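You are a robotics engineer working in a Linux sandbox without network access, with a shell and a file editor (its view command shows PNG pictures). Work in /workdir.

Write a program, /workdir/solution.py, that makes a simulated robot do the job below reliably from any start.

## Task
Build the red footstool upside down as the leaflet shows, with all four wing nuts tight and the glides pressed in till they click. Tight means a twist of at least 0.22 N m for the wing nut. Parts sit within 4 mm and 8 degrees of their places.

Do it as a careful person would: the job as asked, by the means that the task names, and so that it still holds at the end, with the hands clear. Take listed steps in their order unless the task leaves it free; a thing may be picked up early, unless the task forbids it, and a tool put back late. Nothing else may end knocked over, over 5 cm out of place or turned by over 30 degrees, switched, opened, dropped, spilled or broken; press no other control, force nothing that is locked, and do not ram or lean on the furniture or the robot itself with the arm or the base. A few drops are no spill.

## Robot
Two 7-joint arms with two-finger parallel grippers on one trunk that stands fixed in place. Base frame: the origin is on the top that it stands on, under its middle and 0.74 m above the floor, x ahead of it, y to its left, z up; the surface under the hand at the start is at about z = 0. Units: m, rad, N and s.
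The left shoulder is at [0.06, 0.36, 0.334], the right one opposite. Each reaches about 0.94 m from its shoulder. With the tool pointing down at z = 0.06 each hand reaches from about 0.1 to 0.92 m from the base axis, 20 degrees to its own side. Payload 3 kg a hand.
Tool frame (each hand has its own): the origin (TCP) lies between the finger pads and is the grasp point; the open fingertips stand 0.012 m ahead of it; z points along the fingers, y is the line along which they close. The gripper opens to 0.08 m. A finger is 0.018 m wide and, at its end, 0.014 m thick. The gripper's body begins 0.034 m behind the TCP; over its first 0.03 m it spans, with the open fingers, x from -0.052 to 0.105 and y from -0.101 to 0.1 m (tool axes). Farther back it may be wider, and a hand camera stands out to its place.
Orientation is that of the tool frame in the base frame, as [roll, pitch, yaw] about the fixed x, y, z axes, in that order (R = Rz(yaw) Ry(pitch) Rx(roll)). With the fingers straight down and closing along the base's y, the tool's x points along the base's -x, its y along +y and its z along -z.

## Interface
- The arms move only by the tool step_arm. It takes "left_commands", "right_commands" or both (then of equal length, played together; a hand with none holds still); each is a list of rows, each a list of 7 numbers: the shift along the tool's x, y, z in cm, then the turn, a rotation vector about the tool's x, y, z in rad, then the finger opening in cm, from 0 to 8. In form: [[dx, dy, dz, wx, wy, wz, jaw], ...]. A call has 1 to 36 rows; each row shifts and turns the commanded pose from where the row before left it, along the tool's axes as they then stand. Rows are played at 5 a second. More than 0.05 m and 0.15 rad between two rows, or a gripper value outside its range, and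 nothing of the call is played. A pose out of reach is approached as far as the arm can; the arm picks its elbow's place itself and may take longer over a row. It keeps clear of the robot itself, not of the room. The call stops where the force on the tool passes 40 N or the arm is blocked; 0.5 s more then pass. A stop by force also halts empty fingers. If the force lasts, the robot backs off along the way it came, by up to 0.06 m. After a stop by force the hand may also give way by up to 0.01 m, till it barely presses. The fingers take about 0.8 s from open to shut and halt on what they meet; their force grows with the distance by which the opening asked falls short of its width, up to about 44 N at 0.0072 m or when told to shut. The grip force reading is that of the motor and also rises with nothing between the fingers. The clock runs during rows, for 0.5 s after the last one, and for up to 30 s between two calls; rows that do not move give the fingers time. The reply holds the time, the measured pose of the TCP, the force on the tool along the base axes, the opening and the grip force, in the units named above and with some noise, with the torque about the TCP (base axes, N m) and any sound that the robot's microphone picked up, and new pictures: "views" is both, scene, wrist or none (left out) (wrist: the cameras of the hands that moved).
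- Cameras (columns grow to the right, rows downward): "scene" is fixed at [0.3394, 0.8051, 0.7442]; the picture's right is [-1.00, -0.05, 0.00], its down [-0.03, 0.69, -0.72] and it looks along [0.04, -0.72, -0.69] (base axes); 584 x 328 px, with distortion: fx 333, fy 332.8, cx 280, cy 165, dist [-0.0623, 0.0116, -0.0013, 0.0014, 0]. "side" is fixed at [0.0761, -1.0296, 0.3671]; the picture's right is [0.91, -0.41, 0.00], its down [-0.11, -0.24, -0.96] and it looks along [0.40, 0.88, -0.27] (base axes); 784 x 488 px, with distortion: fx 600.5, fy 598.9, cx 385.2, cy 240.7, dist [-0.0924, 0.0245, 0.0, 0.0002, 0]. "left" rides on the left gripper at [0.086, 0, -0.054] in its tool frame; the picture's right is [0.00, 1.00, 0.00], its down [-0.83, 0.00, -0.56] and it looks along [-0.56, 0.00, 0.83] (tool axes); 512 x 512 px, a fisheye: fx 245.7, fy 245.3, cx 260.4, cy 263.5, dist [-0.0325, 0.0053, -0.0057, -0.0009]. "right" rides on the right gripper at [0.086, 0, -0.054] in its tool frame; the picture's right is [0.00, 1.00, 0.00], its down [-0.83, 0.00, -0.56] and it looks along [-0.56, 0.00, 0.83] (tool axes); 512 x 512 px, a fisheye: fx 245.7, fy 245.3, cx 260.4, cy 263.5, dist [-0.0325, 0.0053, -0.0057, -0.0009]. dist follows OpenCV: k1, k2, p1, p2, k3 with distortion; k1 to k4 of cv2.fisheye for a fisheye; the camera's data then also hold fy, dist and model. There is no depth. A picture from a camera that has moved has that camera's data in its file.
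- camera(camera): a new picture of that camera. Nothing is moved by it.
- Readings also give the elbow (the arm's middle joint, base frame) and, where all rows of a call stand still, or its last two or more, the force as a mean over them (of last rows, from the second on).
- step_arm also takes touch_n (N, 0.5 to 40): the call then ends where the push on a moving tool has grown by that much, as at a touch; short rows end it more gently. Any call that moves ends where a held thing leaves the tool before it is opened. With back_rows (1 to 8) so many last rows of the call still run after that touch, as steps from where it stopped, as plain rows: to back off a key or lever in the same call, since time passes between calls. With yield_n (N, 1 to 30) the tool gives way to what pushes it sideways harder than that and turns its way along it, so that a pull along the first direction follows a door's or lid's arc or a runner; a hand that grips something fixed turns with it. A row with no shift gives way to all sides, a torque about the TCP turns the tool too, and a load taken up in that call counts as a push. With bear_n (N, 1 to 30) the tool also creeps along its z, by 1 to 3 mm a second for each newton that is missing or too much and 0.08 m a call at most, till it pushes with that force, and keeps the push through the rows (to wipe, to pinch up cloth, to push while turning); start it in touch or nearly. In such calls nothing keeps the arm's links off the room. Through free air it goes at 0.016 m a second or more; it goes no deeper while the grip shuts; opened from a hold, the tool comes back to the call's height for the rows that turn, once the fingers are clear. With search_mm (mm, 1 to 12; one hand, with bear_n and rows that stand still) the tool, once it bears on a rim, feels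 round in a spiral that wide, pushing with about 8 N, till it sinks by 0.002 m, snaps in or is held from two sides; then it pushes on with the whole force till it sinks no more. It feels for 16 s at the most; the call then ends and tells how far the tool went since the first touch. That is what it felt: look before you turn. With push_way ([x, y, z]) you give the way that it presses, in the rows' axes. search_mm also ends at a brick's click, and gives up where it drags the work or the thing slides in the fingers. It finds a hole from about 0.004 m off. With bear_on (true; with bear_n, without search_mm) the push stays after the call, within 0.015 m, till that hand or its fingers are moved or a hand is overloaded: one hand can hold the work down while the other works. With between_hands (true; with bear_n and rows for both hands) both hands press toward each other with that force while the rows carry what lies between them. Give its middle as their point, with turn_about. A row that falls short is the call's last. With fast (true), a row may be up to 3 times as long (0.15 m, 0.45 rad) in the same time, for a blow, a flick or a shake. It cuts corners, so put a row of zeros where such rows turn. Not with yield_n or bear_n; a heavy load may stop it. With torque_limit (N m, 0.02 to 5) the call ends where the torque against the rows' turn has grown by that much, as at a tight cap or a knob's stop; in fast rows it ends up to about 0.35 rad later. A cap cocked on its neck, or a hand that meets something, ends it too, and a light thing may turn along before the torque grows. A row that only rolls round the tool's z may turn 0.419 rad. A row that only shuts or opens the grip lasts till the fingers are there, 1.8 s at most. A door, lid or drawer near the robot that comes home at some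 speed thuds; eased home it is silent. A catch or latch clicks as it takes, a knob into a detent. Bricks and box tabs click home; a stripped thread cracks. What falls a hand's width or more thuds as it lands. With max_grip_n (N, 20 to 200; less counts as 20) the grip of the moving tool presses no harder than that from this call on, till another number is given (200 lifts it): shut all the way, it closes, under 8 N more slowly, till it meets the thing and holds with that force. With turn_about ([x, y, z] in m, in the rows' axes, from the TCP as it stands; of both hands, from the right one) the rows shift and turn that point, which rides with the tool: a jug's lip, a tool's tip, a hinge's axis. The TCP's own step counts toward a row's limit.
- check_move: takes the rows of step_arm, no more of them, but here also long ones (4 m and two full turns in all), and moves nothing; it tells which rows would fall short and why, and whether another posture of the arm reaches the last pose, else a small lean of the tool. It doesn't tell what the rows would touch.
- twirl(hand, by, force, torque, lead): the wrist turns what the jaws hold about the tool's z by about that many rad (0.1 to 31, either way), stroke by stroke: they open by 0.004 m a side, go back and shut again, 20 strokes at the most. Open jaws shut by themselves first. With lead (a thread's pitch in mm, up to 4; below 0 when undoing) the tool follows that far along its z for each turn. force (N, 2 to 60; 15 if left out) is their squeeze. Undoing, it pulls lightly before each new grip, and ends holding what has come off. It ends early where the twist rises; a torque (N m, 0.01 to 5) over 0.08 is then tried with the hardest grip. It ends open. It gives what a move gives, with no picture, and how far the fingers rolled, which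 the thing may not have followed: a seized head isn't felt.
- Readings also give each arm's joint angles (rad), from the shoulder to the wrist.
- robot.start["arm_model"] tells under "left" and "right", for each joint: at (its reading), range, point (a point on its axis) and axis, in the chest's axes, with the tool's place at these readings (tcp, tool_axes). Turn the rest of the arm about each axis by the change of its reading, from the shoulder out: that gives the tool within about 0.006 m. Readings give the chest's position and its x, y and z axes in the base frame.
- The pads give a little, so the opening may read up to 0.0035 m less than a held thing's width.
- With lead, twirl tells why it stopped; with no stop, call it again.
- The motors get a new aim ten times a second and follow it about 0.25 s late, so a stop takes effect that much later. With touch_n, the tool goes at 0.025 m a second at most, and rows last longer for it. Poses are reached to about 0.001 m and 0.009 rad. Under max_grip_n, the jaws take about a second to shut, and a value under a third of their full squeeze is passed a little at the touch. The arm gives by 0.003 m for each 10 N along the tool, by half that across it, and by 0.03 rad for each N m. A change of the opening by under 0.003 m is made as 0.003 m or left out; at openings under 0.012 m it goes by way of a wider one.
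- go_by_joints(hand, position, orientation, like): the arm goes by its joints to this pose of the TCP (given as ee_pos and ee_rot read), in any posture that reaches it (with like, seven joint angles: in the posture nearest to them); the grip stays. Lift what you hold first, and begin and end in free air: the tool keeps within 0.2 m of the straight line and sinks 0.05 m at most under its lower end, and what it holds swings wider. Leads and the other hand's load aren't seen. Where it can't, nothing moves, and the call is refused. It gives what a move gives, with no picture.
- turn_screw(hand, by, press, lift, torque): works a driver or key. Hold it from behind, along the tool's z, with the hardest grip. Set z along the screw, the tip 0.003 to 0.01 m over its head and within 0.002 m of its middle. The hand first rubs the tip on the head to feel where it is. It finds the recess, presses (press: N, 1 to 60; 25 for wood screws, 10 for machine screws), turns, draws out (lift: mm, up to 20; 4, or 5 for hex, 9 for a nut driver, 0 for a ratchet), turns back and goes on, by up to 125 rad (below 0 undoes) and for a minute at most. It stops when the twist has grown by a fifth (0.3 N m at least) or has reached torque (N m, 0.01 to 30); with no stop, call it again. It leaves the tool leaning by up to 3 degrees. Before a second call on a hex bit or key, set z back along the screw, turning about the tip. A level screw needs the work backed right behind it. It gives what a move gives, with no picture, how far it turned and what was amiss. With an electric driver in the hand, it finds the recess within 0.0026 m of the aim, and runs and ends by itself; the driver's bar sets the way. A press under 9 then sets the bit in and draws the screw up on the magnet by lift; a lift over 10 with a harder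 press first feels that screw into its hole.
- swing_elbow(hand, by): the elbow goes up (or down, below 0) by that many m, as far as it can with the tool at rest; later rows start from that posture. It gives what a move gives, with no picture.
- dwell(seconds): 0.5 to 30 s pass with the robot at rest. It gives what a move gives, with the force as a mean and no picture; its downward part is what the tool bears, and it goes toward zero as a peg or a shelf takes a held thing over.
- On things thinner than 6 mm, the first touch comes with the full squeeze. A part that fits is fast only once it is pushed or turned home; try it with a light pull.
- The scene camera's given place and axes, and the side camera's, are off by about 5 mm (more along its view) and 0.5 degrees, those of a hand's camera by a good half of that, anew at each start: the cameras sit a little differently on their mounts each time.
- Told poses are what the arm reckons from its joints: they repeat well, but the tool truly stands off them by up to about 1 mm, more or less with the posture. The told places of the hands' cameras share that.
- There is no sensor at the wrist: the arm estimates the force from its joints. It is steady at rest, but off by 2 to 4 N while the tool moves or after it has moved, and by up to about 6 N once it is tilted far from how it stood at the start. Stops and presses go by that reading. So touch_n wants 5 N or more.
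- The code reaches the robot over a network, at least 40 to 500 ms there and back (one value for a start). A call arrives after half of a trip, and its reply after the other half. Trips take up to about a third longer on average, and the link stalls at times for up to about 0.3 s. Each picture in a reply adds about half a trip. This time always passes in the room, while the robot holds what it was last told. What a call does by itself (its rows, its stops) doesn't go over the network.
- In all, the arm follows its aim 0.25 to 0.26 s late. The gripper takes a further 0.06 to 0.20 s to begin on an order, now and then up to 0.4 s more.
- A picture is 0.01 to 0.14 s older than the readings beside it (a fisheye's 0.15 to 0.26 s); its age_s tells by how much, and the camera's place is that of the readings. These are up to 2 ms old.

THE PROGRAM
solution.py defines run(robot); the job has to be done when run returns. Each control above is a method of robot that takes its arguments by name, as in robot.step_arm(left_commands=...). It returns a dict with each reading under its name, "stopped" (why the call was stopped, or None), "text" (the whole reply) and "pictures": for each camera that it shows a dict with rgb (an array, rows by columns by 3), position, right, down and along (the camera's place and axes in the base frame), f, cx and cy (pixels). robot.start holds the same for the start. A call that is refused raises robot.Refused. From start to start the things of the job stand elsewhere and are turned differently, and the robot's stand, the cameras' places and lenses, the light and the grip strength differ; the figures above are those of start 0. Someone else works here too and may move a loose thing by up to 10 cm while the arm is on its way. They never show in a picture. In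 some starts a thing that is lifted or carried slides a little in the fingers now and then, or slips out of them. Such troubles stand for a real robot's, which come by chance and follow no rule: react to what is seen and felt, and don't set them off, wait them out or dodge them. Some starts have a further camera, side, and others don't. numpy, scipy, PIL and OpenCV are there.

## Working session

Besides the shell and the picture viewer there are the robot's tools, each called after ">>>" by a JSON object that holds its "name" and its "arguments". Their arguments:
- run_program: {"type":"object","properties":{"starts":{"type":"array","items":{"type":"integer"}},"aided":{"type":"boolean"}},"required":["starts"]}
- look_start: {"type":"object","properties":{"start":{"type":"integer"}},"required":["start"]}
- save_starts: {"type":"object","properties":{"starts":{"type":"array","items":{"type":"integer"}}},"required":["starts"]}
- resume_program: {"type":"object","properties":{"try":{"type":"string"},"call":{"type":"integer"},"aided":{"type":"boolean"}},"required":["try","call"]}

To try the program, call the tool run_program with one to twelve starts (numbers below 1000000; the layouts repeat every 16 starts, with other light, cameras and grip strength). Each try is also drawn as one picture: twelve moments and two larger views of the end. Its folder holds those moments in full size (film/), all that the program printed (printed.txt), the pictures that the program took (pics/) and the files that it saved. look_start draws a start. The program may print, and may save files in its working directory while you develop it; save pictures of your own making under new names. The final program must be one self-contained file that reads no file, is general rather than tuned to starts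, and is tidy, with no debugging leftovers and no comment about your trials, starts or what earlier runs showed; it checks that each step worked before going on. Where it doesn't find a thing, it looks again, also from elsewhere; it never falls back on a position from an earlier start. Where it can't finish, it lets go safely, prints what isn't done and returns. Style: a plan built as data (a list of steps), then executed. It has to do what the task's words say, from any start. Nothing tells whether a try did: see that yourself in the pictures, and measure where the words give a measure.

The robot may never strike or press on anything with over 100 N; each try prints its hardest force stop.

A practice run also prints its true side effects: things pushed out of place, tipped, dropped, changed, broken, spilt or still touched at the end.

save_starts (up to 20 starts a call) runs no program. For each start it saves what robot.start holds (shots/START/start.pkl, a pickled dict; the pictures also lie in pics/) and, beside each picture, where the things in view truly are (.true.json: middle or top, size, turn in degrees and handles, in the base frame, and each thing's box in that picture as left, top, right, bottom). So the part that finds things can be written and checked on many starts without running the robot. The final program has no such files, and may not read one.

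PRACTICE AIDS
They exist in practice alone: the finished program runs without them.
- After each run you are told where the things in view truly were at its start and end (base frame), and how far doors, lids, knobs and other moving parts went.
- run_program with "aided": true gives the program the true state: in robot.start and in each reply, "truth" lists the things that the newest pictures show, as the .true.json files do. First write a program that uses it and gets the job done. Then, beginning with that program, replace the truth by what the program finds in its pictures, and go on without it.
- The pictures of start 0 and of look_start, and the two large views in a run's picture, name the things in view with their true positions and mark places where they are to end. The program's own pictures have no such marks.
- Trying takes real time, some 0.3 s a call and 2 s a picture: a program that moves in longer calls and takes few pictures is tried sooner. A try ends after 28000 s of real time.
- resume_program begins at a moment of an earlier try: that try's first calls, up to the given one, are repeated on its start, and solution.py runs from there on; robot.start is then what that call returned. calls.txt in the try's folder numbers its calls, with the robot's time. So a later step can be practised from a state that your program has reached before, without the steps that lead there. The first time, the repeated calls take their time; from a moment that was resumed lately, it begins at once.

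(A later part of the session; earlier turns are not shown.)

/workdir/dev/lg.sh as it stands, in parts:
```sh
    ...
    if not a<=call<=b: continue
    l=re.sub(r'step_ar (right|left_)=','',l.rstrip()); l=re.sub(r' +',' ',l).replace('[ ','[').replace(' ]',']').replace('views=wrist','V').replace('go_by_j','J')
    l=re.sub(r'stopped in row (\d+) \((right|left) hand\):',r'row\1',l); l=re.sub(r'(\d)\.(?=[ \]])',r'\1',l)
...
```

```bash
cd /workdir; c() { sed -n "$2,$3p" runs/036_start$1/log.txt | sed -E 's/ M \[[^]]*\]//; s/ +/ /g; s/step_ar (right|left_)=//' | cut -c1-190; }; echo 54; c 54 126 150; c 54 228 241;  c 54 280 296; echo 56; c 56 152 174; echo 60; c 60 176 195
```

```text
54
-- rake long rail: r10.8 x-3 z50 p-20 w16 d4 from [ 515. -244. -0.] SPOT tilt90 to [133. 328. 94.] (12.7s) [ 0.61 -75. 0. ] result [157.99 225.83 0.01]
#64 t183.8 r 1 p [ 542.7 -471.6 80.1] F [-2.7 0.2 -5.5] w32.1 g0.1 
#65 t187.3 r go_by_j p [ 512.1 -333.6 117.1] F [-1.5 -1.2 0.8] w32.1 g0.0 
#66 t189.7 r go_by_j p [ 514.4 -240.7 115.3] F [-2.5 -3.5 -3.1] w32.1 g0.0 
#67 t191.0 r 2 views=wrist p [ 514.2 -240.9 115.1] F [-2.4 -3.7 -2.9] w32.1 g0.2 
 refit long rail score 0.83 at [ 516. -245.06 -0.03] yaw -74.9 tilt 0.0 moved [0.97 0.84 0. ] [-0. -0. -0.07]
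#68 t193.7 r 8 touch=10 p [ 515.1 -241.9 79.7] F [-2.6 0.6 -3.6] w32.1 g0.1 
#69 t194.9 r 2 views=wrist p [ 515.1 -241.8 79.8] F [-2.6 0.7 -3.4] w32.1 g0.0 
 refit long rail score 0.66 at [ 516.14 -245.12 -0.04] yaw -74.9 tilt 0.0 moved [ 0.1 0.12 -0.01] [ 0. 0. -0.01]
#70 t197.5 r 7 touch=10 p [ 515.1 -241.1 49.8] F [-0.5 -1.1 -0.3] w32.1 g0.1 
#71 t199.4 r 1 p [ 514.9 -241.1 49.8] F [-0.8 -1. -0.5] w15.4 g44.9 
#72 t201.3 r 5 p [ 514.6 -241.8 115.2] F [-2.5 -1. -3.5] w15.4 g45.1 
#73 t202.6 r 2 views=wrist p [ 514.6 -241.9 114.9] F [-2.5 -0.9 -3.3] w15.4 g45.0 
 held long rail score 0.62 at [ 516.2 -246.73 65.69] yaw -75.0 tilt 1.1 moved [-1.81 0.64 -0.59] [ 1.29 -0.14 -0.2 ]
 SLID [-1.81 0.64 -0.59] [ 1.29 -0.14 -0.2 ] score 0.72
#74 t207.8 r go_by_j p [361.3 200.2 281.2] F [-2.6 -1.4 -3. ] w15.4 g45.0 
#75 t210.3 r go_by_j p [192.2 324.3 166.9] F [15.3 -7.6 -2.6] w18.0 g45.1 
#76 t211.7 r 2 views=wrist p [192.2 324.6 167.2] F [15.2 -7.4 -2.2] w18.0 g45.3 
 held long rail score 0.14 at [142.8 323.59 159.1 ] yaw 31.7 tilt 87.9 moved [-1.82 -0.3 0.97] [-0.64 -1.29 -1.71]
#77 t213.5 r 1 p [189.2 327.9 170.5] F [24.1 -3.7 0. ] w18.5 g45.6 
#78 t214.6 r 1 p [187.5 328.4 172. ] F [30.5 3.6 5.7] w18.5 g45.2 
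!! TROUBLE the right hand fell short < <lambda> _loosen loosen rake reach
#79 t215.8 r 2 views=wrist p [187.4 328.1 172.1] F [30.3 2.8 6.8] w18.5 g45.2 
 held long rail score 0.15 at [138.68 328.68 167.39] yaw 99.9 tilt 90.7 moved [-0.26 -0.09 -0.42] [-0.15 0.89 -4.32]
 SLID [-0.26 -0.09 -0.42] [-0.15 0.89 -4.32] score 0.25
#120 t349.5 r 6 touch=10 p [ 571.2 -325.8 41.3] F [-0.3 -1.8 -1.5] w31.9 g0.1 
#121 t351.0 r 1 p [ 571.1 -325.9 41.4] F [ 0.6 -1. -1. ] w15.6 g45.2 
#122 t352.8 r 5 p [ 570.6 -325.1 106.2] F [-0.6 -0.3 -2.9] w15.6 g45.2 
#123 t354.1 r 2 views=wrist p [ 570.8 -325.2 106.1] F [-0.5 -0.4 -2.9] w15.6 g45.1 
 held long rail score 0.70 at [ 571.01 -324.94 65.31] yaw 32.5 tilt 0.7 moved [-0.22 0.42 -0.14] [ 0.54 -0.21 0.22]
#124 t358.8 r go_by_j p [489.3 -24.4 243. ] F [-0.3 -1.1 -3.9] w15.6 g44.7 
#125 t361.2 r go_by_j p [188.9 302.5 163.4] F [ 0.6 2.8 -1.2] w15.6 g45.1 
#126 t362.5 r 2 views=wrist p [189.1 302.2 163.5] F [-0.2 2.6 -1.2] w15.6 g44.9 
 held long rail score 0.69 at [160.12 330.64 163.14] yaw -120.2 tilt 89.9 moved [-0.22 0.28 -0.12] [-0.03 0.1 -0.11]
#127 t364.1 r 1 p [188.6 302. 164. ] F [ 0.6 1.5 -3.1] w15.6 g45.4 
#128 t367.7 r 14 touch=10 p [188.6 301.4 98.5] F [-0.3 0.9 -1.5] w15.6 g44.7 
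#129 t369.3 r 31 touch=10 p [186.3 299.5 98.3] F [ 0.1 1.6 -4.3] w15.6 g45.1 stopped in row 3 (right hand): TOUCH 
#130 t370.4 r 1 p [188.1 301.9 97.9] F [-1.8 2.4 -6. ] w15.6 g44.9 
#131 t372.3 r 5 p [188.4 301.8 164.1] F [-0.5 -1.6 -4.8] w15.6 g45.1 
#153 t442.2 r 1 p [ 600.8 -302.4 40.9] F [ 0.3 1.6 -0.9] w15.6 g45.0 
#154 t444.1 r 5 p [ 600.5 -302.5 104.8] F [-2.1 0.8 -3.7] w15.6 g45.2 
#155 t445.4 r 2 views=wrist p [ 600.7 -302.6 104.9] F [-1.8 0.5 -3.5] w15.6 g45.2 
 held long rail score 0.94 at [ 600.89 -302.85 63.67] yaw 60.0 tilt 0.7 moved [-0.24 0.53 0.13] [ 0.64 -0.09 0.67]
#156 t448.8 r go_by_j p [ 603.1 -261.2 113.5] F [-2.2 -2.2 -2.5] w15.6 g45.0 
#157 t450.8 r go_by_j p [358.2 225.2 269.5] F [ 0.9 -1.1 -3.6] w15.6 g44.6 
#158 t457.1 r go_by_j p [189.8 304.4 163.9] F [ 2.5 2.2 -1.4] w15.6 g44.8 
#159 t458.4 r 2 views=wrist p [189.8 304.4 163.9] F [ 2.6 2.3 -1.4] w15.6 g44.8 
 held long rail score 0.93 at [158.27 331.09 164.13] yaw 159.0 tilt 90.1 moved [-0.01 0.13 0.09] [ 0.16 0.17 -0.03]
#160 t459.7 r 1 p [189.7 305.1 164. ] F [ 3.4 2.2 -3.2] w15.6 g45.2 
#161 t460.8 r 1 p [190.1 305.7 163.4] F [ 3.5 3.8 -4.3] w15.6 g45.1 
#162 t464.3 r 14 touch=10 p [190.3 306.1 112. ] F [ 0.8 1.4 -4.3] w15.6 g44.9 stopped in row 13 (right hand): TOUCH 
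!! TROUBLE the right hand met something < _loosen loosen rake feel reach
#163 t466.0 r 4 p [188.8 304.7 162.7] F [ 1.5 2.6 -5.1] w15.6 g44.5 
#164 t467.0 r 1 p [189.8 306. 164.5] F [ 0.3 2.8 -5.3] w15.6 g45.3 
#165 t468.3 r 2 views=wrist p [189.8 306. 164.5] F [ 0.5 3.1 -5.5] w15.6 g45.2 
 held long rail score 0.91 at [157.52 331.93 164.37] yaw 87.1 tilt 90.3 moved [0.27 0.2 0.27] [ 0.3 -0.23 -0.28]
56
#72 t207.6 r go_by_j p [ 404.6 -242.1 110.1] F [ 0.9 -0.5 -0.9] w31.5 g0.0 
#73 t208.7 r 2 views=wrist p [ 404.7 -242.3 110.1] F [ 0.7 -0.6 -0.8] w31.5 g0.1 
 refit long rail score 0.81 at [ 408.87 -260.32 -0.02] yaw -79.3 tilt 0.0 moved [ 0.71 0.61 -0. ] [-0. -0. -0.1]
#74 t211.1 r 8 touch=10 p [ 405.6 -242.7 74.9] F [-1.6 1.2 -0.5] w31.5 g0.0 
#75 t212.1 r 2 views=wrist p [ 405.6 -242.7 75. ] F [-1.6 1.2 -0.5] w31.5 g0.2 
 refit long rail score 0.59 at [ 409.01 -260.17 -0.02] yaw -79.3 tilt 0.0 moved [-0.12 0.17 0.01] [-0. 0. -0.03]
#76 t214.3 r 6 touch=10 p [ 405.7 -243.1 45.8] F [-1.2 0.8 -2.1] w31.5 g0.0 
#77 t215.1 r 1 touch=10 p [ 405.6 -241.5 44.4] F [-1.2 1.4 -1. ] w31.5 g0.1 
#78 t216.3 r 1 p [ 405.7 -241.6 44.5] F [-1.3 1.4 -1. ] w15.9 g26.0 
#79 t218.0 r 5 p [ 405.5 -242. 109.5] F [-0.2 1.1 -2.2] w15.9 g26.0 
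#80 t219.0 r 2 views=wrist p [ 405.5 -241.9 109.3] F [-0.3 1.2 -2.1] w15.9 g25.7 
 held long rail score 0.47 at [ 408.89 -260.54 65.04] yaw -79.8 tilt 0.4 moved [-1.13 0.05 0.08] [ 0.49 -0.1 -0.04]
#81 t223.4 r go_by_j p [364.8 -46. 395.9] F [ 0.1 0. -2.2] w15.9 g25.9 
#82 t227.7 r go_by_j p [192.7 311.2 182.1] F [2.8 1.5 0.9] w15.9 g25.3 
#83 t228.7 r 2 views=wrist p [192.7 311.2 182.1] F [2.7 1.2 1.2] w15.9 g26.5 
 held long rail score 0.49 at [157. 336.74 163.39] yaw 148.6 tilt 90.7 moved [-0.06 -0.08 -0.3 ] [-0.32 0.73 0.28]
#84 t229.9 r 1 p [192. 312.2 182.8] F [ 2.2 0.9 -0.5] w15.9 g25.7 
#85 t230.8 r 1 p [191.5 311.4 182.5] F [ 5.5 1.5 -0.7] w15.9 g25.7 
#86 t232.5 r 14 touch=10 p [194.3 315.3 170.2] F [ 1.5 5. -3.3] w16.1 g25.7 stopped in row 5 (right hand): TOUCH 
!! TROUBLE the right hand met something < _loosen loosen rake feel reach
#87 t233.4 r 1 p [194.4 314.3 182.6] F [ 3.2 3.3 -2.5] w16.1 g26.1 
#88 t234.4 r 2 views=wrist p [194.3 314.4 182.6] F [ 3.1 3.6 -2.8] w15.9 g26.1 
 held long rail score 0.42 at [158.82 340.66 164.06] yaw 97.0 tilt 91.0 moved [ 0.18 -0.06 0.16] [-0.68 0.3 0.04]
60
#96 t229.3 l 2 views=wrist p [ 561.1 -230.4 71.4] F [-1.1 -0.7 -1.2] w32.4 g0.1 
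 refit long rail score 0.86 at [ 561.19 -229.59 0.02] yaw -59.7 tilt 0.0 moved [-0.53 -0.17 0.03] [-0. 0.01 0.02]
#97 t231.2 l 6 touch=10 p [ 561.6 -230.1 41.1] F [-1.9 0.1 0.1] w32.4 g0.0 
#98 t232.5 l 1 p [ 561.4 -230.1 41. ] F [-1.7 -0.2 0. ] w15.9 g25.2 
#99 t234.1 l 5 p [ 561. -229.6 106.4] F [-1.2 1.3 -3.2] w15.9 g25.6 
#100 t235.1 l 2 views=wrist p [ 561. -229.7 106.2] F [-1. 1.5 -3.3] w15.9 g24.9 
 held long rail score 0.33 at [ 561.23 -230.05 65.45] yaw -60.7 tilt 0.4 moved [-0.58 0.09 -0.05] [0.19 0.47 1.02]
#101 t238.7 l go_by_j p [ 561.1 -230.5 159.1] F [-1.3 0. -3.1] w15.9 g24.3 
#102 t240.7 l go_by_j p [464.6 134.1 266.5] F [-1.5 -0.2 -2.7] w15.9 g25.0 
#103 t242.6 l go_by_j p [193. 354.3 163.3] F [ 0.4 1.4 -2.8] w15.9 g25.0 
#104 t243.7 l 2 views=wrist p [192.8 354.1 163.3] F [-0.2 0.8 -2.9] w15.9 g24.4 
 held long rail score 0.38 at [152.91 360.03 163.96] yaw 141.6 tilt 90.2 moved [ 0.94 0. -0.79] [-0.05 -0.02 -0.89]
#105 t245.0 l 1 p [192.7 354.3 163.3] F [ 0.2 1.2 -1.8] w15.9 g25.2 
#106 t246.1 l 14 touch=10 p [192.4 357. 160.3] F [ 2. 7.6 -5.7] w16.8 g25.6 stopped in row 3 (left hand): TOUCH 
!! TROUBLE the left hand met something < _loosen loosen rake feel reach
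#107 t247.0 l 1 p [191.7 355.9 162.9] F [-0.5 9.3 -6.7] w16.6 g25.1 
#108 t247.8 l 1 p [191.9 357.2 163.3] F [-1.8 8. -6.8] w16.3 g24.9 
#109 t248.8 l 2 views=wrist p [191.9 357.1 163.3] F [-1. 7.8 -5.6] w16.3 g25.0 
 held long rail score 0.29 at [151.78 363.1 162.17] yaw 32.7 tilt 88.2 moved [-0.79 -0.19 0.55] [-0.33 -1.88 -1.33]
 SLID [22.24 -0.67 -8. ] [-0.29 -3.23 -1.56] score 0.67
```

```bash
cd /workdir; cat src/10_kin.py; cd dev; python3 vv.py 036_start60 1.0 1 104 109
```

```text
# ---------------------------------------------------------------- the arms' kinematics

UPPER, FORE, KINK, WRIST, FLANGE = 0.316, 0.384, 0.0825, 0.088, 0.207
LINKS = [pose((a, 0, 0), X * alpha * np.pi / 2) @ pose((0, 0, d)) for a, d, alpha in
         [(0, 0, 0), (0, 0, -1), (0, UPPER, 1), (KINK, 0, 1), (-KINK, FORE, -1), (0, 0, 1), (WRIST, 0, 1)]]
TURN_LIMITS = np.array([2.6, 9, 2.1, 9, 9, 9, 9])  # they keep the arm from reaching backwards and from rolling over
ARM_BALLS = [  # link, centre in its frame, radius
    (0, (0, -0.07, 0), 0.06), (0, (0, 0, -0.07), 0.06), (1, (0, 0, 0.07), 0.06), (1, (0, 0, 0), 0.06),
    (1, (0, -0.07, 0.02), 0.06), (1, (0, -0.13, 0), 0.06), (1, (0, -0.19, 0), 0.06), (2, (0, 0, -0.07), 0.06),
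    (2, (0.04, 0.03, -0.03), 0.06), (2, (0.0825, 0.055, 0), 0.057), (3, (0, 0, 0), 0.057), (3, (0, 0, 0.055), 0.057),
    (3, (-0.05, 0.04, 0.03), 0.06), (3, (-0.0825, 0.09, 0), 0.06), (4, (0, 0, -0.23), 0.058),
    (4, (0, 0.04, -0.18), 0.05), (4, (0, 0.075, -0.13), 0.04), (4, (0, 0.085, -0.07), 0.04),
    (4, (0, 0.08, 0), 0.052), (4, (0, 0.03, 0), 0.052), (5, (0, 0, 0.005), 0.05), (5, (0.045, 0, 0), 0.05),
    (5, (0.088, 0.035, 0), 0.048), (5, (0.088, -0.015, 0), 0.048), (6, (0, 0, 0.07), 0.047),
    (6, (0.045, 0.045, 0.082), 0.028)]
BALL_LINK, BALL_CENTRE, BALL_RADIUS = (np.array(column) for column in zip(*ARM_BALLS))


def spin(angles):
    """Poses turned about z by these angles."""
    T = np.zeros(np.shape(angles) + (4, 4))
    T[..., 0, 0] = T[..., 1, 1] = np.cos(angles)
    T[..., 1, 0] = np.sin(angles)
    T[..., 0, 1] = -T[..., 1, 0]
    T[..., 2, 2] = T[..., 3, 3] = 1
    return T


class Chain:
    """One arm's joints, in the angles that the robot reads."""

    def __init__(self, start, hand):
        model, side = start['arm_model'][hand], 1 if hand == 'right' else -1
        self.low, self.high = np.array(model['range']).T.clip(-TURN_LIMITS, TURN_LIMITS)
        self.shoulder = np.array(start['chest position']) + model['point'][0]
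        self.sign = np.array([side, 1, side, -1, side, -1, side])
        self.centres = BALL_CENTRE * np.where(BALL_LINK[:, None] % 2, (1, 1, side), (1, side, 1))  # the left arm mirrors the right
        self.zero = np.array([0, 0, 0, 0, 0, np.pi, side * np.pi / 4])
        self.tool = pose((0, 0, FLANGE), -Z * (np.pi + side * np.pi / 4))

    def frames(self, q):
        """The frames of the seven links and of the tool, for any array of postures."""
        turns, T, out = spin(q * self.sign + self.zero), pose(self.shoulder), []
        for k in range(7):
            T = T @ LINKS[k] @ turns[..., k, :, :]
            out.append(T)
        return np.stack(out + [T @ self.tool], -3)

    def balls(self, frames):
        links = frames[..., BALL_LINK, :, :]
        return np.einsum('...ij,...j->...i', links[..., :3, :3], self.centres) + links[..., :3, 3]

    def apart(self, a, b):
        """How far the links stand apart in two postures."""
        return norm(self.balls(self.frames(a)) - self.balls(self.frames(b)))[..., BALL_LINK > 1].max()

    def slack(self, q):
        """How far postures stay inside the joints' ranges."""
        return np.minimum(q - self.low, self.high - q).min(-1)

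    def postures(self, T, count=72):
        """The postures that reach a tool pose, sampled along the last joint."""
        q7 = np.linspace(self.low[6], self.high[6], count) * self.sign[6] + self.zero[6]
        sixth = T @ inv(self.tool) @ spin(-q7) @ inv(LINKS[6])
        v = np.einsum('nji,nj->ni', sixth[:, :3, :3], self.shoulder - sixth[:, :3, 3])
        a, b = np.hypot(UPPER, KINK), np.hypot(FORE, KINK)
        with np.errstate(invalid='ignore'):
            q4 = np.arccos((a * a + b * b - norm(v) ** 2) / (2 * a * b)) - np.arctan(KINK / UPPER) \
                - np.arctan(KINK / FORE) - np.pi
            u = inv(LINKS[2] @ LINKS[3] @ spin(q4) @ LINKS[4])[:, :3, 3]
            spread = np.arcsin(u[:, 2] / np.hypot(v[:, 0], v[:, 1]))
        out = []
        for q6 in (spread, np.pi - spread) - np.arctan2(v[:, 1], v[:, 0]):
            w = np.einsum('nij,nj->ni', (LINKS[5] @ spin(q6))[:, :3, :3], v)
            q5 = np.arctan2(u[:, 1], u[:, 0]) - np.arctan2(w[:, 1], w[:, 0])
            R = sixth @ inv(LINKS[3] @ spin(q4) @ LINKS[4] @ spin(q5) @ LINKS[5] @ spin(q6))
            for s in (1, -1):
                out.append(np.stack([np.arctan2(s * R[:, 1, 2], s * R[:, 0, 2]), s * np.arccos(R[:, 2, 2].clip(-1, 1)),
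                                     np.arctan2(s * R[:, 2, 1], -s * R[:, 2, 0]), q4, q5, q6, q7], 1))
        middle = (self.low + self.high) / 2
        q = middle + wrap((np.concatenate(out) - self.zero) * self.sign - middle)
        return q[self.slack(q) > 0]

    def follow(self, q, poses):
        """The postures through which the arm follows these tool poses, and by how much it misses them."""
        q, out, miss = np.array(q, float), [], 0
        for T in poses:
            for _ in range(3):
                F = self.frames(q)
                axes, tool = F[..., :7, :3, 2] * self.sign[:, None], F[..., 7, :, :]
                J = np.concatenate([np.cross(axes, tool[..., None, :3, 3] - F[..., :7, :3, 3]), axes * 0.3], -1)
                error = np.concatenate([T[:3, 3] - tool[..., :3, 3], rotvec(T @ inv(tool)) * 0.3], -1)
                step = J @ np.linalg.solve(np.swapaxes(J, -1, -2) @ J + 1e-5 * np.eye(6), error[..., None])
                q = q + step[..., 0].clip(-0.3, 0.3)
            out.append(q)
            miss = np.maximum(miss, norm(error))
        return np.stack(out, -2), miss
```

View /workdir/pics/tmp.png

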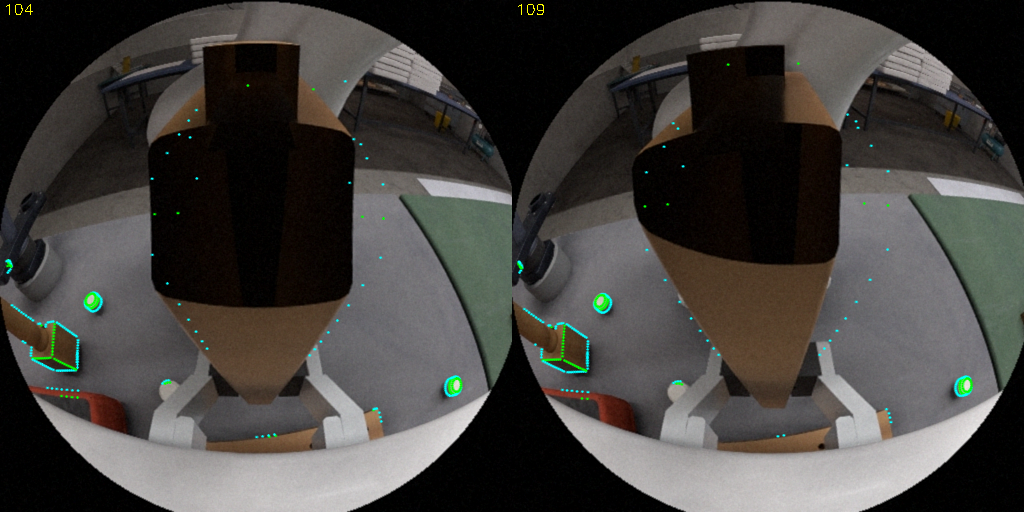

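```bash
cd /workdir/dev; python3 vv.py 036_start54 0.66 0 76 126 159; cp ../pics/tmp.png ../pics/tmp2.png; python3 - <<'E'
import cv2
a=cv2.imread('/workdir/start0/pics/000_scene.png'); b=cv2.imread('/workdir/pics/tmp2.png')
a=cv2.resize(a,None,fx=b.shape[1]/a.shape[1],fy=b.shape[1]/a.shape[1])
import numpy as np
cv2.imwrite('/workdir/pics/tmp.png',np.vstack([b,a]))
E
```

```text
(no output)
```

View /workdir/pics/tmp.png

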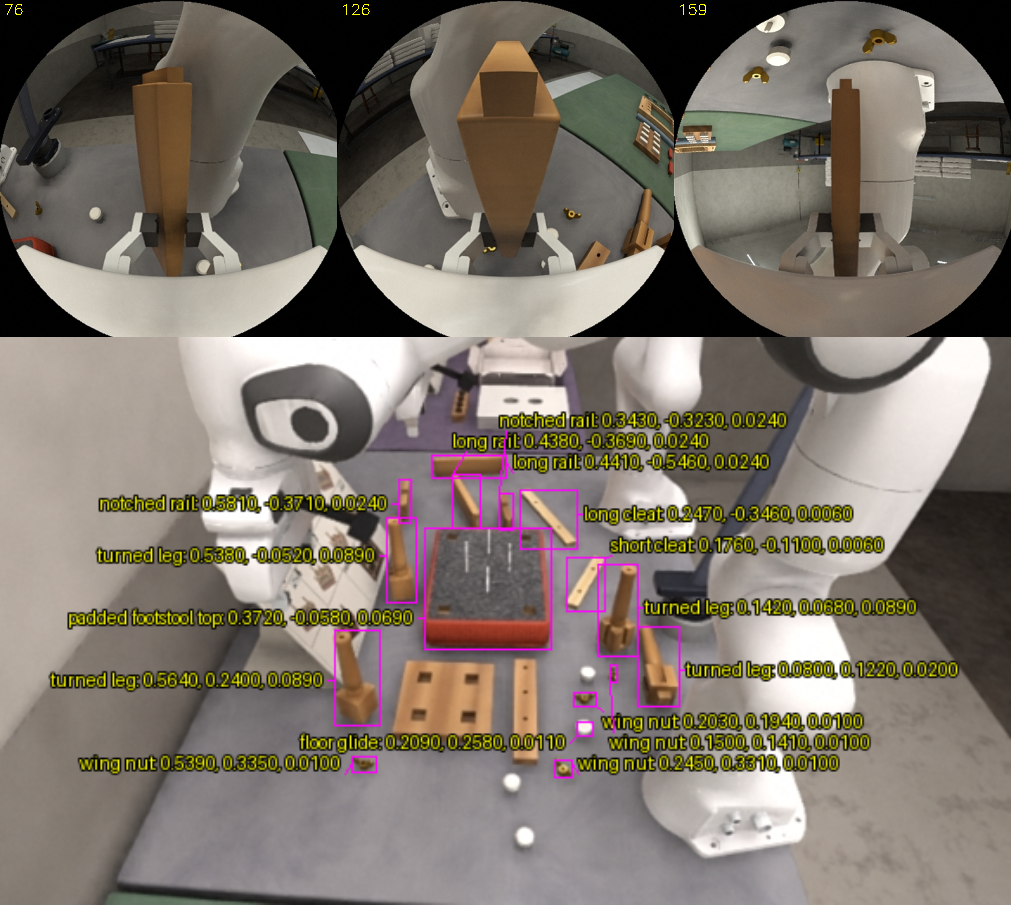

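```bash
cd /workdir; c() { sed -n "$2,$3p" runs/036_start$1/log.txt | grep -v "^#" | sed -E 's/ M \[[^]]*\]//; s/ +/ /g; s/step_ar (right|left_)=//' | cut -c1-170; }; echo 56; c 56 175 203; echo 60; c 60 196 222; echo; echo 56 later; grep -nE "^(--|!!|==)" runs/036_start56/log.txt | tail -42 | cut -c1-170
```

```text
56
-- review [194.3 315.3 170.2]
 refit leg score 0.78 at [388.24 317.68 7.31] yaw 90.5 tilt 0.1 moved [-0.63 1.06 0.31] [-0.04 0.07 -0.64]
 refit wing nut score 0.44 at [239.99 499.96 -0. ] yaw 59.9 tilt 0.0 moved [-0.93 0.87 -0. ] [ 0. -0. 0.07]
 refit wing nut score 0.01 at [220.59 229.22 0.01] yaw -35.9 tilt 0.0 moved [0.21 0.27 0. ] [-0. 0. -0.]
 refit wing nut score 0.00 at [191.45 348.98 0. ] yaw 55.0 tilt 0.0 moved [ 0.01 -0.04 -0. ] [ 0. 0. -0.01]
 refit glide score 0.49 at [152.1 168.77 0.01] yaw -95.7 tilt 0.0 moved [ 0.46 -0.51 0. ] [-0. -0. -0.]
 refit glide score 0.34 at [103.63 235.3 0.02] yaw 160.4 tilt 0.0 moved [ 0.37 0.5 -0. ] [-0. -0. 0.]
 refit holder bar score 0.76 at [299.6 319.89 0.02] yaw -90.1 tilt 0.0 moved [ 0.21 -0.65 -0. ] [ 0. -0. -0.]
 found glide score 0.54 at [ 58.27 278.05 21.8 ] yaw 1.6 tilt 180.0 moved [0. 0. 0.] [0. 0. 0.]
 hints [('wing nut', [221.0, 229.0, 11.0], 1.0), ('wing nut', [354.0, 582.0, 239.0], 0.39), ('wing nut', [352.0, 606.0, 239.0], 0.38), ('wing nut', [358.0, 561.0, 246.0],
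-- loosen long rail [313.17 246.31 292.13]
-- aside long rail: r1.3 x-19 z44 p-41 w17 held SPOT tilt0 to [ 600. -420. 0.] (0.3s)
 held long rail score 0.48 at [ 600.13 -418.75 64.84] yaw 59.6 tilt 1.7 moved [-0.02 0.08 0.17] [ 0.72 -1.41 0.07]
 refit long rail score 0.81 at [ 599.75 -419.83 0.01] yaw 60.5 tilt 0.0 moved [0.02 0.3 0.01] [0. 0. 0.53]
60
-- review [192.4 357. 160.3]
 refit wing nut score 0.00 at [180.62 387.21 0. ] yaw 66.8 tilt 0.0 moved [-0. 0. 0.] [-0. -0. 0.]
 refit glide score 0.00 at [178.83 269.23 -0. ] yaw 83.4 tilt 0.0 moved [ 0.01 -0.01 -0. ] [ 0. 0. -0.]
 refit holder plate score 0.51 at [378.86 359.8 -0.19] yaw 179.8 tilt 0.0 moved [ 0.1 0.06 -0.03] [-0. -0. -0.13]
 refit holder bar score 0.02 at [253.21 366.81 0. ] yaw -91.1 tilt 0.0 moved [ 3.31 2.37 -0. ] [-0. 0. -1.08]
 found glide score 0.53 at [254.26 579.11 12. ] yaw -156.8 tilt 4.7 moved [0. 0. 0.] [0. 0. 0.]
 hints [('holder bar', [253.0, 367.0, 9.0], 1.0), ('wing nut', [345.0, 495.0, 43.0], 0.29), ('wing nut', [347.0, 515.0, 24.0], 0.25), ('wing nut', [360.0, 161.0, 237.0], 
-- loosen long rail [359.67 357.54 312.53]
-- aside long rail: l0.5 x25 z39 p-17 w17 held SPOT tilt0 to [560. 550. 0.] (0.2s)
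 held long rail score 0.45 at [560.82 550.53 64.85] yaw -1.4 tilt 1.5 moved [-0.09 -0.2 0.05] [-0.17 -1.19 1.29]
 refit long rail score 0.51 at [560.01 551.22 0. ] yaw -0.3 tilt 0.0 moved [0.01 1.22 0. ] [-0. 0. -0.34]

56 later
1040:!! TROUBLE the wing nut cannot be set aside < set_in <lambda> _loosen loosen put_aside
1041:!! TROUBLE the wing nut is out of reach < action set_in <lambda> _loosen loosen
1044:-- review [234.4  21.9 240.2]
1054:-- choose wing nut: None (2.1s)
1055:-- loosen wing nut [263.35   4.2  238.73]
1056:-- aside wing nut: None (0.3s)
1057:!! TROUBLE the wing nut cannot be set aside < set_in <lambda> _loosen loosen put_aside
1058:!! TROUBLE the wing nut is out of reach < action set_in <lambda> _loosen loosen
1061:-- review [261.7   5.6 240.3]
1073:-- choose wing nut: None (1.7s)
1074:-- loosen wing nut [278.38  33.75 238.65]
1075:-- aside wing nut: None (0.3s)
1076:!! TROUBLE the wing nut cannot be set aside < set_in <lambda> _loosen loosen put_aside
1077:!! TROUBLE the wing nut is out of reach < action set_in <lambda> _loosen loosen
1078:== saved failed at call 633, cpu 453 t1509 mem 627
1081:-- review [277.1  32.4 240. ]
1091:-- aside wing nut: None (0.2s)
1092:!! TROUBLE the wing nut cannot be set aside < run dev_run carry_out stand_back put_aside
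1095:-- review [305.   16.7 239.9]
1105:-- aside wing nut: None (0.3s)
1106:!! TROUBLE the wing nut cannot be set aside < run dev_run carry_out stand_back put_aside
1109:-- review [289.  -11.1 240.3]
1122:-- aside wing nut: None (0.2s)
1123:!! TROUBLE the wing nut cannot be set aside < run dev_run carry_out stand_back put_aside
1126:-- review [316.4 -26.8 240.2]
1138:-- aside wing nut: None (0.3s)
1139:!! TROUBLE the wing nut cannot be set aside < run dev_run carry_out stand_back put_aside
1142:-- review [331.9   0.8 240.1]
1151:-- aside wing nut: None (0.2s)
1152:!! TROUBLE the wing nut cannot be set aside < run dev_run carry_out stand_back put_aside
1156:-- review [359.2 -14.8 239.7]
1167:-- aside wing nut: None (0.3s)
1168:!! TROUBLE the wing nut cannot be set aside < run dev_run carry_out stand_back put_aside
1172:-- review [343.7 -42.2 240. ]
1183:-- aside wing nut: None (0.4s)
1184:!! TROUBLE the wing nut cannot be set aside < run dev_run carry_out stand_back put_aside
1187:-- review [316.4 -26.7 240. ]
1200:-- aside wing nut: None (0.4s)
1201:!! TROUBLE the wing nut cannot be set aside < run dev_run carry_out stand_back put_aside
1205:-- review [316.5 -58.2 240.4]
1216:-- aside wing nut: None (0.6s)
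1217:!! TROUBLE the wing nut cannot be set aside < run dev_run carry_out stand_back put_aside
```

```bash
cd /workdir; c() { sed -n "$2,$3p" runs/036_start$1/log.txt | sed -E 's/ M \[[^]]*\]//; s/ +/ /g; s/step_ar (right|left_)=//' | cut -c1-170; }; grep -nE "^(--|!!|==)|SLID" runs/036_start56/log.txt | sed -n '36,80p' | cut -c1-170
```

```text
350:== saved s2_3 at call 189, cpu 205 t501 mem 582
351:-- choose leg: r0.9 x0 z152 p-0 w24 from [388. 318.   7.] to [269. 151.  55.] (0.2s)
385:== saved s2_4 at call 211, cpu 207 t544 mem 582
386:-- choose long rail: r1.6 x-15 z30 p-0 w16 d25 from [ 600. -420.    0.] to [263.  41.  68.] (1.9s)
427:== saved s3_1 at call 238, cpu 212 t604 mem 582
428:-- choose long rail: r1.7 x22 z41 p-0 w16 from [549.   1.  -0.] to [413.  35.  68.] (1.1s)
442:!! TROUBLE the long rail slipped out of the fingers < rise reach move play check_hold
444:-- review [548.4 -20.3  91.4]
456:-- choose long rail: r1.8 x-22 z41 p-0 w16 from [550.   0.  -0.] to [414.  35.  68.] (1.3s)
498:== saved s3_2 at call 285, cpu 230 t717 mem 627
499:-- choose notched rail: r2.5 x-45 z47 p20 w16 d32 from [ 480. -274.   -0.] to [343. 147.  68.] (5.7s)
517:!! TROUBLE the notched rail slipped out of the fingers < travel follow_path <genexpr> swing check_hold
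518:-- review [471.7   7.6 397.9]
529:-- choose notched rail: r2.5 x-45 z47 p20 w16 d32 from [ 418. -483.   -0.] to [343. 148.  68.] (45.0s)
571:== saved s4_1 at call 332, cpu 299 t849 mem 627
572:-- choose notched rail: None (18.2s)
573:-- loosen notched rail [533.45  75.94   8.  ]
574:-- aside notched rail: r2.7 x-40 z24 p-73 w48 from [514.  90.   8.] SPOT tilt90 to [ 600. -384.    8.] (0.8s)
600:-- choose notched rail: r12.7 x-30 z24 p-20 w48 from [ 600. -384.    8.] SPOT tilt90 to [ 379. -412.   59.] (27.6s)
614:  SLID [ 1.2  -0.03  2.11] [ 0.06  4.27 -0.01] score 0.92
629:-- choose notched rail: r7.3 x-30 z30 p-20 w16 from [ 380. -412.   59.] SPOT tilt0 to [ 520. -260.    0.] (14.4s)
653:-- choose notched rail: r2.6 x-45 z47 p20 w16 d32 from [ 519. -261.   -0.] to [334. -72.  68.] (3.0s)
702:== saved s4_2 at call 423, cpu 372 t1089 mem 627
703:-- choose long cleat: l1.4 x-20 z13 p-0 w24 from [ 292. -270.    0.] to [338.  37. 104.] (0.4s)
745:== saved s5_1 at call 451, cpu 375 t1151 mem 627
746:-- choose short cleat: l1.0 x0 z13 p-0 w24 from [ 141. -161.    0.] to [339.  38. 116.] (0.2s)
784:== saved s6_1 at call 477, cpu 380 t1201 mem 627
785:-- review [220.59 229.22  10.9 ]
797:-- choose wing nut: l1.4 x0 z14 p-10 w14 from [326. 530.  -0.] to [337. -20. 122.] (1.6s)
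876:== saved s7_1 at call 540, cpu 393 t1313 mem 627
877:-- choose wing nut: r2.2 x0 z14 p10 w14 from [221. 229.  -0.] to [299.  40. 134.] (2.7s)
893:  SLID [ 1.45  0.22 -1.47] [-8.01  0.74 47.33] score 0.76
901:-- choose wing nut: None (2.4s)
902:-- loosen wing nut [298.06  38.36 271.73]
903:-- aside wing nut: None (0.2s)
904:!! TROUBLE the wing nut cannot be set aside < set_in <lambda> _loosen loosen put_aside
905:!! TROUBLE the wing nut is out of reach < action set_in <lambda> _loosen loosen
908:-- review [299.1  39.6 273.7]
918:-- choose wing nut: None (2.7s)
919:-- loosen wing nut [327.86  23.05 237.82]
920:-- aside wing nut: None (0.2s)
921:!! TROUBLE the wing nut cannot be set aside < set_in <lambda> _loosen loosen put_aside
922:!! TROUBLE the wing nut is out of reach < action set_in <lambda> _loosen loosen
925:  SLID [ 0.21  0.11 -0.46] [-5.02  0.1  31.6 ] score 0.77
926:-- review [326.8  24.  240. ]
```

```bash
cd /workdir; cat src/40_view.py
```

```text
# ---------------------------------------------------------------- pictures

TONES = np.array([(1 / 3, 1 / 3, 1 / 3), (1, 0, -1), (1, -1, 0)], np.float32)  # brightness, warmth, redness
RIM = 250  # px; the fisheye's picture ends here


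def ramp(value, low, high):
    return ((value - low) / (high - low)).clip(0, 1)


def likeness(colour, tones):
    """How far tones, with the table's brightness as 1, look like a colour."""
    light, warm, red = np.moveaxis(tones, -1, 0)
    warm, red = warm / (light + 0.1), red / (light + 0.1)
    if colour == 'wood':
        return ramp(warm, 0.12, 0.26) * ramp(red - 0.7 * warm, 0.04, -0.02)
    if colour == 'brass':
        return ramp(warm, 0.15, 0.35) * ramp(red - 0.41 * warm, 0.04, 0.0)
    if colour == 'red':
        return ramp(red, 0.15, 0.35) * ramp(red - 0.7 * warm, -0.02, 0.03)
    if colour == 'white':
        return ramp(light, 1.0, 1.3) * ramp(np.abs(warm), 0.3, 0.18)
    if colour == 'pale':
        return ramp(np.abs(warm), 0.4, 0.25)
    return ramp(np.abs(warm) + np.abs(red), 0.16, 0.08) * ramp(light, 0.3, 0.5)  # grey


@dataclass
class Lens:
    """How a hand's camera truly sits, against where it is told to be, and its colour cast."""
    shift: np.ndarray = field(default_factory=lambda: np.zeros(6))
    gains: np.ndarray = field(default_factory=lambda: np.ones(3, np.float32))


class View:
    """One picture of a hand's camera, with what of the robot stands in the way."""

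    def __init__(self, picture, lens, tool, opening, balls):
        self.rgb, self.lens, self.tool, self.balls = picture['rgb'], lens, tool, balls
        self.told = pose(picture['position'])
        left, _, right = np.linalg.svd(np.array([picture['right'], picture['down'], picture['along']]).T)
        self.told[:3, :3] = left @ right
        self.focus, self.centre = np.array([picture['f'], picture['fy']]), np.array([picture['cx'], picture['cy']])
        self.bend = np.append(picture['dist'][::-1], 1)
        self.hand = Solids(p for p in hand_solids(opening).pieces if p[0][0, 3] < 0.03).moved(tool)
        self.shift = np.zeros(6)
        self.develop()

    def develop(self):
        tones = (self.rgb * self.lens.gains) @ TONES.T
        light, warm, _ = tones[40:330:4, 60:450:4].reshape(-1, 3).T
        grey = np.abs(warm) < 0.12 * light
        self.tones = tones / max(60, np.percentile(light[grey], 70) if grey.any() else 0)

    @property
    def T(self):
        shift = self.lens.shift + self.shift
        return self.told @ pose(shift[:3], shift[3:])

    def project(self, points):
        c = apply(inv(self.T), points)
        off = np.maximum(norm(c[..., :2]), 1e-9)
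        angle = np.arctan2(off, c[..., 2]).clip(max=1.3)
        return self.centre + self.focus * c[..., :2] * (angle * np.polyval(self.bend, angle ** 2) / off)[..., None]

    def rays(self, pixels):
        flat = (pixels - self.centre) / self.focus
        angle = off = np.maximum(norm(flat), 1e-9)
        for _ in range(6):
            angle = (off / np.polyval(self.bend, angle ** 2)).clip(max=1.3)
        return np.concatenate([flat * (np.sin(angle) / off)[..., None], np.cos(angle)[..., None]], -1) @ self.T[:3, :3].T

    def read(self, pixels, image=None):
        image, flat = self.tones if image is None else image, np.float32(pixels).reshape(-1, 2)
        rows = np.resize(flat, (len(flat) // 1024 + 1, 1024, 2))
        values = cv2.remap(image, rows, None, cv2.INTER_LINEAR, borderMode=cv2.BORDER_REPLICATE)
        return values.reshape(-1, *image.shape[2:])[:len(flat)].reshape(pixels.shape[:-1] + image.shape[2:])

    def depths(self, bodies):
        """How far the view reaches before it meets the robot or these bodies, for each square of 4 pixels."""
        eye, size = self.T[:3, 3], self.rgb.shape[0] // 4
        way = self.rays(np.mgrid[:size, :size][::-1].reshape(2, -1).T * 4 + 1.5)
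        to = self.balls[:, :3] - eye
        along = way @ to.T
        hit = (norm(to) ** 2 - along ** 2 < self.balls[:, 3] ** 2) & (along > -self.balls[:, 3])
        depth = np.where(hit, along - self.balls[:, 3], 9).min(1)
        depth[self.hand.hides(eye + 0.25 * way, eye, 0.001)] = 0
        for body in bodies:
            cloud = apply(body.T, body.shape.cloud)
            column, row = (self.project(cloud) // 4).astype(int).clip(0, size - 1).T
            np.minimum.at(depth, row * size + column, norm(cloud - eye))
        depth[norm(np.mgrid[:size, :size].reshape(2, -1).T * 4 + 2 - 2.0 * size) > RIM] = 0
        return cv2.erode(np.float32(depth).reshape(size, size), np.ones((3, 3), np.uint8))

    def shows(self, points, bodies=(), grow=0.0):
        """Which points are in the picture, and hidden neither by the robot nor by these bodies."""
        seen, eye = norm(self.project(points) - np.array(self.rgb.shape[1::-1]) / 2) < RIM, self.T[:3, 3]
        if not seen.any():
            return seen
        way, depth = unit(points - eye), norm(points - eye)

        def meet(spheres):
            to = spheres[:, :3] - eye
            along = way @ to.T
            return (norm(to) ** 2 - along ** 2 < spheres[:, 3] ** 2) & (along > -spheres[:, 3]), along - depth[:, None]

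        hit, beyond = meet(self.balls)
        seen &= ~(hit & (beyond < 0)).any(1)
        seen[seen] = ~self.hand.hides(points[seen], eye, 0.001)
        spheres = np.array([(*b.middle, b.shape.radius + grow) for b in bodies]).reshape(-1, 4)
        hit, beyond = meet(spheres)
        hit &= beyond < spheres[:, 3]
        for k in np.flatnonzero(hit[seen].any(0)):
            test, into = seen & hit[:, k], inv(bodies[k].T)
            seen[test] = ~bodies[k].shape.solids.hides(apply(into, points[test]), apply(into, eye), grow)
        return seen


# ---------------------------------------------------------------- fitting models to the edges in pictures

class Trace:
    """The edges that a body should show in a view, and how strong the picture's edges are across each."""
    STEP = 0.5

    def __init__(self, body, view, others, reach):
        self.body, self.view, shape, eye = body, view, body.shape, apply(inv(body.T), view.T[:3, 3])
        point, way, out, rim, colour = shape.lines(eye)
        across = unit(np.cross(way, eye - point))
        across *= np.where((across * out).sum(1) < 0, -1, 1)[:, None]
        keep = (norm(np.cross(way, unit(eye - point))) > 0.3) & ~shape.solids.hides(point + across * 3e-4 * rim[:, None], eye, -4e-4)
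        keep[keep] = view.shows(apply(body.T, point[keep]), [b for b in others if b is not body], 5e-4)
        self.local, self.rim, colour = point[keep], rim[keep], colour[keep]
        self.points, way, across = apply(body.T, self.local), way[keep] @ body.T[:3, :3].T, across[keep] @ body.T[:3, :3].T
        self.pixels, ahead, aside = view.project(self.points + np.stack([0 * way, way, across]) * 1e-4)
        along = unit(ahead - self.pixels)
        self.normals = along[:, ::-1] * (1, -1)
        scale = ((aside - self.pixels) * self.normals).sum(1) / 1e-4
        self.normals *= np.sign(scale)[:, None]
        self.pull = across * np.abs(scale)[:, None]  # px across the edge for each metre that the point moves
        self.offsets = np.arange(-reach, reach + 0.1, self.STEP)
        wide = np.arange(-reach - 2, reach + 2.1, self.STEP)
        tones = view.read(self.pixels[:, None, None] + wide[:, None, None] * self.normals[:, None, None]
                          + np.array([-1, 0, 1])[:, None] * along[:, None, None]).mean(2)
        self.inside, self.outside = tones[:, :-8], tones[:, 8:]
        level = tones[:, :, 0].mean(1, keepdims=True) + 0.25
        self.strength = norm(tones[:, 5:-3] - tones[:, 3:-5]) / level
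        for name in set(colour) - {'any'}:
            inside, outside = self.inside[colour == name], self.outside[colour == name]
            if name == 'dark':
                proper = ramp((outside[..., 0] + 0.05) / (inside[..., 0] + 0.05), 1.0, 1.15)
            else:
                inside, outside = (likeness(shape.colour if name == 'own' else name, t) for t in (inside, outside))
                proper = inside * (1 - 0.6 * outside * (name != 'pale'))
            self.strength[colour == name] *= 0.15 + 0.85 * proper
        self.firm = np.where(colour == 'any', 0.5, 1.0)

    def __len__(self):
        return len(self.points)

    def by_body(self):
        """How the edges move across themselves as the body shifts and turns about its middle, in base axes."""
        return np.hstack([self.pull, np.cross(self.points - self.body.middle, self.pull)])

    def by_camera(self):
        T = self.view.T
        return -np.hstack([self.pull @ T[:3, :3], np.cross(self.points - T[:3, 3], self.pull) @ T[:3, :3]])

    def peaks(self, width):
        """The likeliest edge near each sample: how far off it is, and how clear from 0 to 1."""
        s, rows = self.strength, np.arange(len(self))
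        crest = (s[:, 1:-1] >= s[:, :-2]) & (s[:, 1:-1] > s[:, 2:])
        k = (crest * s[:, 1:-1] * np.exp(-0.5 * (self.offsets[1:-1] / width) ** 2)).argmax(1)
        a, b, c = (s[rows, k + i] for i in range(3))
        found = self.offsets[k + 1] + self.STEP * (0.5 * (a - c) / np.minimum(a - 2 * b + c, -1e-6)).clip(-1, 1)
        return found, crest[rows, k] * ramp(b, 0.03, 0.2)


def nudge(body, step):
    middle = body.middle
    body.T = pose(middle + step[:3], step[3:]) @ pose(-middle) @ body.T


def strayed(body, home):
    """The step that has led from the pose home to the body's."""
    return np.concatenate([body.middle - apply(home, body.shape.middle), rotvec(body.T @ inv(home))])


def leeway(shift, turn, axes=np.eye(3)):
    """Six steps (columns) by which a pose may be off: mm and degrees, along and about these axes."""
    return np.kron(np.eye(2), axes[:3, :3]) * np.concatenate([np.ones(3) * shift * MM, np.ones(3) * turn * DEG])


def seek(body, views, others, free):
    """Moves the body to where its edges match best within about twice its leeway."""
    traces = [t for t in (Trace(body, v, others, 0) for v in views) if len(t)]
    if not traces:
        return
    reach = int(np.clip(2.2 * np.percentile(np.concatenate([norm(t.by_body() @ free) for t in traces]), 90), 3, 40))
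    traces = [Trace(body, t.view, others, reach) for t in traces]
    moves = np.concatenate([t.by_body() @ free for t in traces]) / Trace.STEP
    strength = np.tanh(np.concatenate([t.strength for t in traces]) / 0.25)
    pick = np.random.default_rng(0).permutation(len(moves))[:300]
    moves, strength, rng = np.float32(moves[pick]), strength[pick], np.random.default_rng(1)
    trials, starts = np.vstack([np.zeros(6), rng.normal(size=(1500, 6))]), np.arange(len(pick)) * strength.shape[1]
    for spread in (0.4, 0.2, 0.1, 0.05, 0):
        blurred = ndimage.gaussian_filter1d(strength, max(1.0, spread * reach * 0.6), axis=1)
        blurred[:, [0, -1]] = blurred.mean()
        index = (np.float32(trials) @ moves.T + reach / Trace.STEP + 0.5).clip(0, strength.shape[1] - 1).astype(np.int32)
        worth = blurred.ravel()[index + starts].mean(1) * (1 - 0.006 * (trials ** 2).sum(1))
        best = trials[np.argsort(-worth)[:25]]
        trials = np.vstack([best, np.repeat(best, 24, 0) + rng.normal(size=(600, 6)) * spread])
    nudge(body, free @ best[0])


def equations(trace, width):
    """Offsets of the picture's edges from the model's, and the weights that they deserve."""
    found, clear = trace.peaks(width)
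    return found, clear * trace.firm / (1 + (found / (0.4 * width)) ** 2) ** 2


def fit(body, views, others, free, coarse=True):
    """Fits the body's pose to the views within its leeway; its score becomes the share of its outline that is seen."""
    home = body.T
    if coarse:
        seek(body, views, others, free)
    for width in (2.5, 1.8, 1.3, 1.3):
        traces = [t for t in (Trace(body, v, others, 4) for v in views) if len(t)]
        if not traces:
            body.score = 0.0
            return body
        views, J = [t.view for t in traces], np.concatenate([t.by_body() for t in traces]) @ free
        found, weight = np.hstack([equations(t, width) for t in traces])
        nudge(body, free @ np.linalg.solve(J.T * weight @ J + np.eye(6), J.T * weight @ found
                                           - np.linalg.solve(free, strayed(body, home))))
    found, clear = np.hstack([t.peaks(1.3) for t in traces])
    worth = np.concatenate([t.firm ** 2 for t in traces])[:, None] \
        * (unit(np.concatenate([t.pull for t in traces])) @ body.T[:3, :3]) ** 2
    met, due = np.sqrt(clear) * ramp(np.abs(found), 1.5, 0.7) @ worth, worth.sum(0)
    overall = met.sum() / (due.sum() + 3)
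    body.score = float(overall + ((met + 2 * overall) / (due + 2)).min()) / 2
    return body


def calibrate(bodies, views, others, widths=(4, 3, 2.5, 2, 1.5, 1.3, 1.3)):
    """Fits bodies that rest on the table and the places of the cameras together."""
    lenses, homes = list({id(v.lens): v.lens for v in views}.values()), [b.T for b in bodies]
    owners = bodies + lenses + views
    column = {id(owner): 6 * k + np.arange(6) for k, owner in enumerate(owners)}
    spread = np.concatenate([np.diag(leeway((5, 5, 0.1), (0.05, 0.05, 5)))] * len(bodies)
                            + [np.diag(leeway(4, 0.3))] * len(lenses) + [np.diag(leeway(0.1, 0.02))] * len(views))
    for width in widths:
        state = np.concatenate([strayed(b, home) for b, home in zip(bodies, homes)] + [o.shift for o in lenses + views])
        H, g = np.diag(spread ** -2), -state / spread ** 2
        for body, view in itertools.product(bodies, views):
            trace = Trace(body, view, others, int(2 * width) + 1)
            if len(trace):
                found, weight = equations(trace, width)
                J = np.hstack([trace.by_body(), trace.by_camera(), trace.by_camera()])
                k = np.concatenate([column[id(owner)] for owner in (body, view.lens, view)])
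                H[np.ix_(k, k)] += J.T * weight @ J
                g[k] += J.T * weight @ found
        steps = np.linalg.solve(H, g).reshape(-1, 6)
        for body, step in zip(bodies, steps):
            nudge(body, step)
        for owner, step in zip(lenses + views, steps[len(bodies):]):
            owner.shift = owner.shift + step


def balance(views):
    """Takes the colour cast out of one camera's views: the table is grey."""
    table = np.stack(np.meshgrid(np.arange(0.08, 0.56, 0.02), np.arange(-0.44, 0.45, 0.02), [0]), -1).reshape(-1, 3)
    colours = np.concatenate([v.read(v.project(table[v.shows(table)]), v.rgb) for v in views]) + 1.0
    casts = np.log(colours / colours.mean(1, keepdims=True))
    usual = norm(casts - np.median(casts, 0)) < 0.08
    views[0].lens.gains = np.float32(np.exp(-np.median(casts[usual], 0)))
    for view in views:
        view.develop()
```

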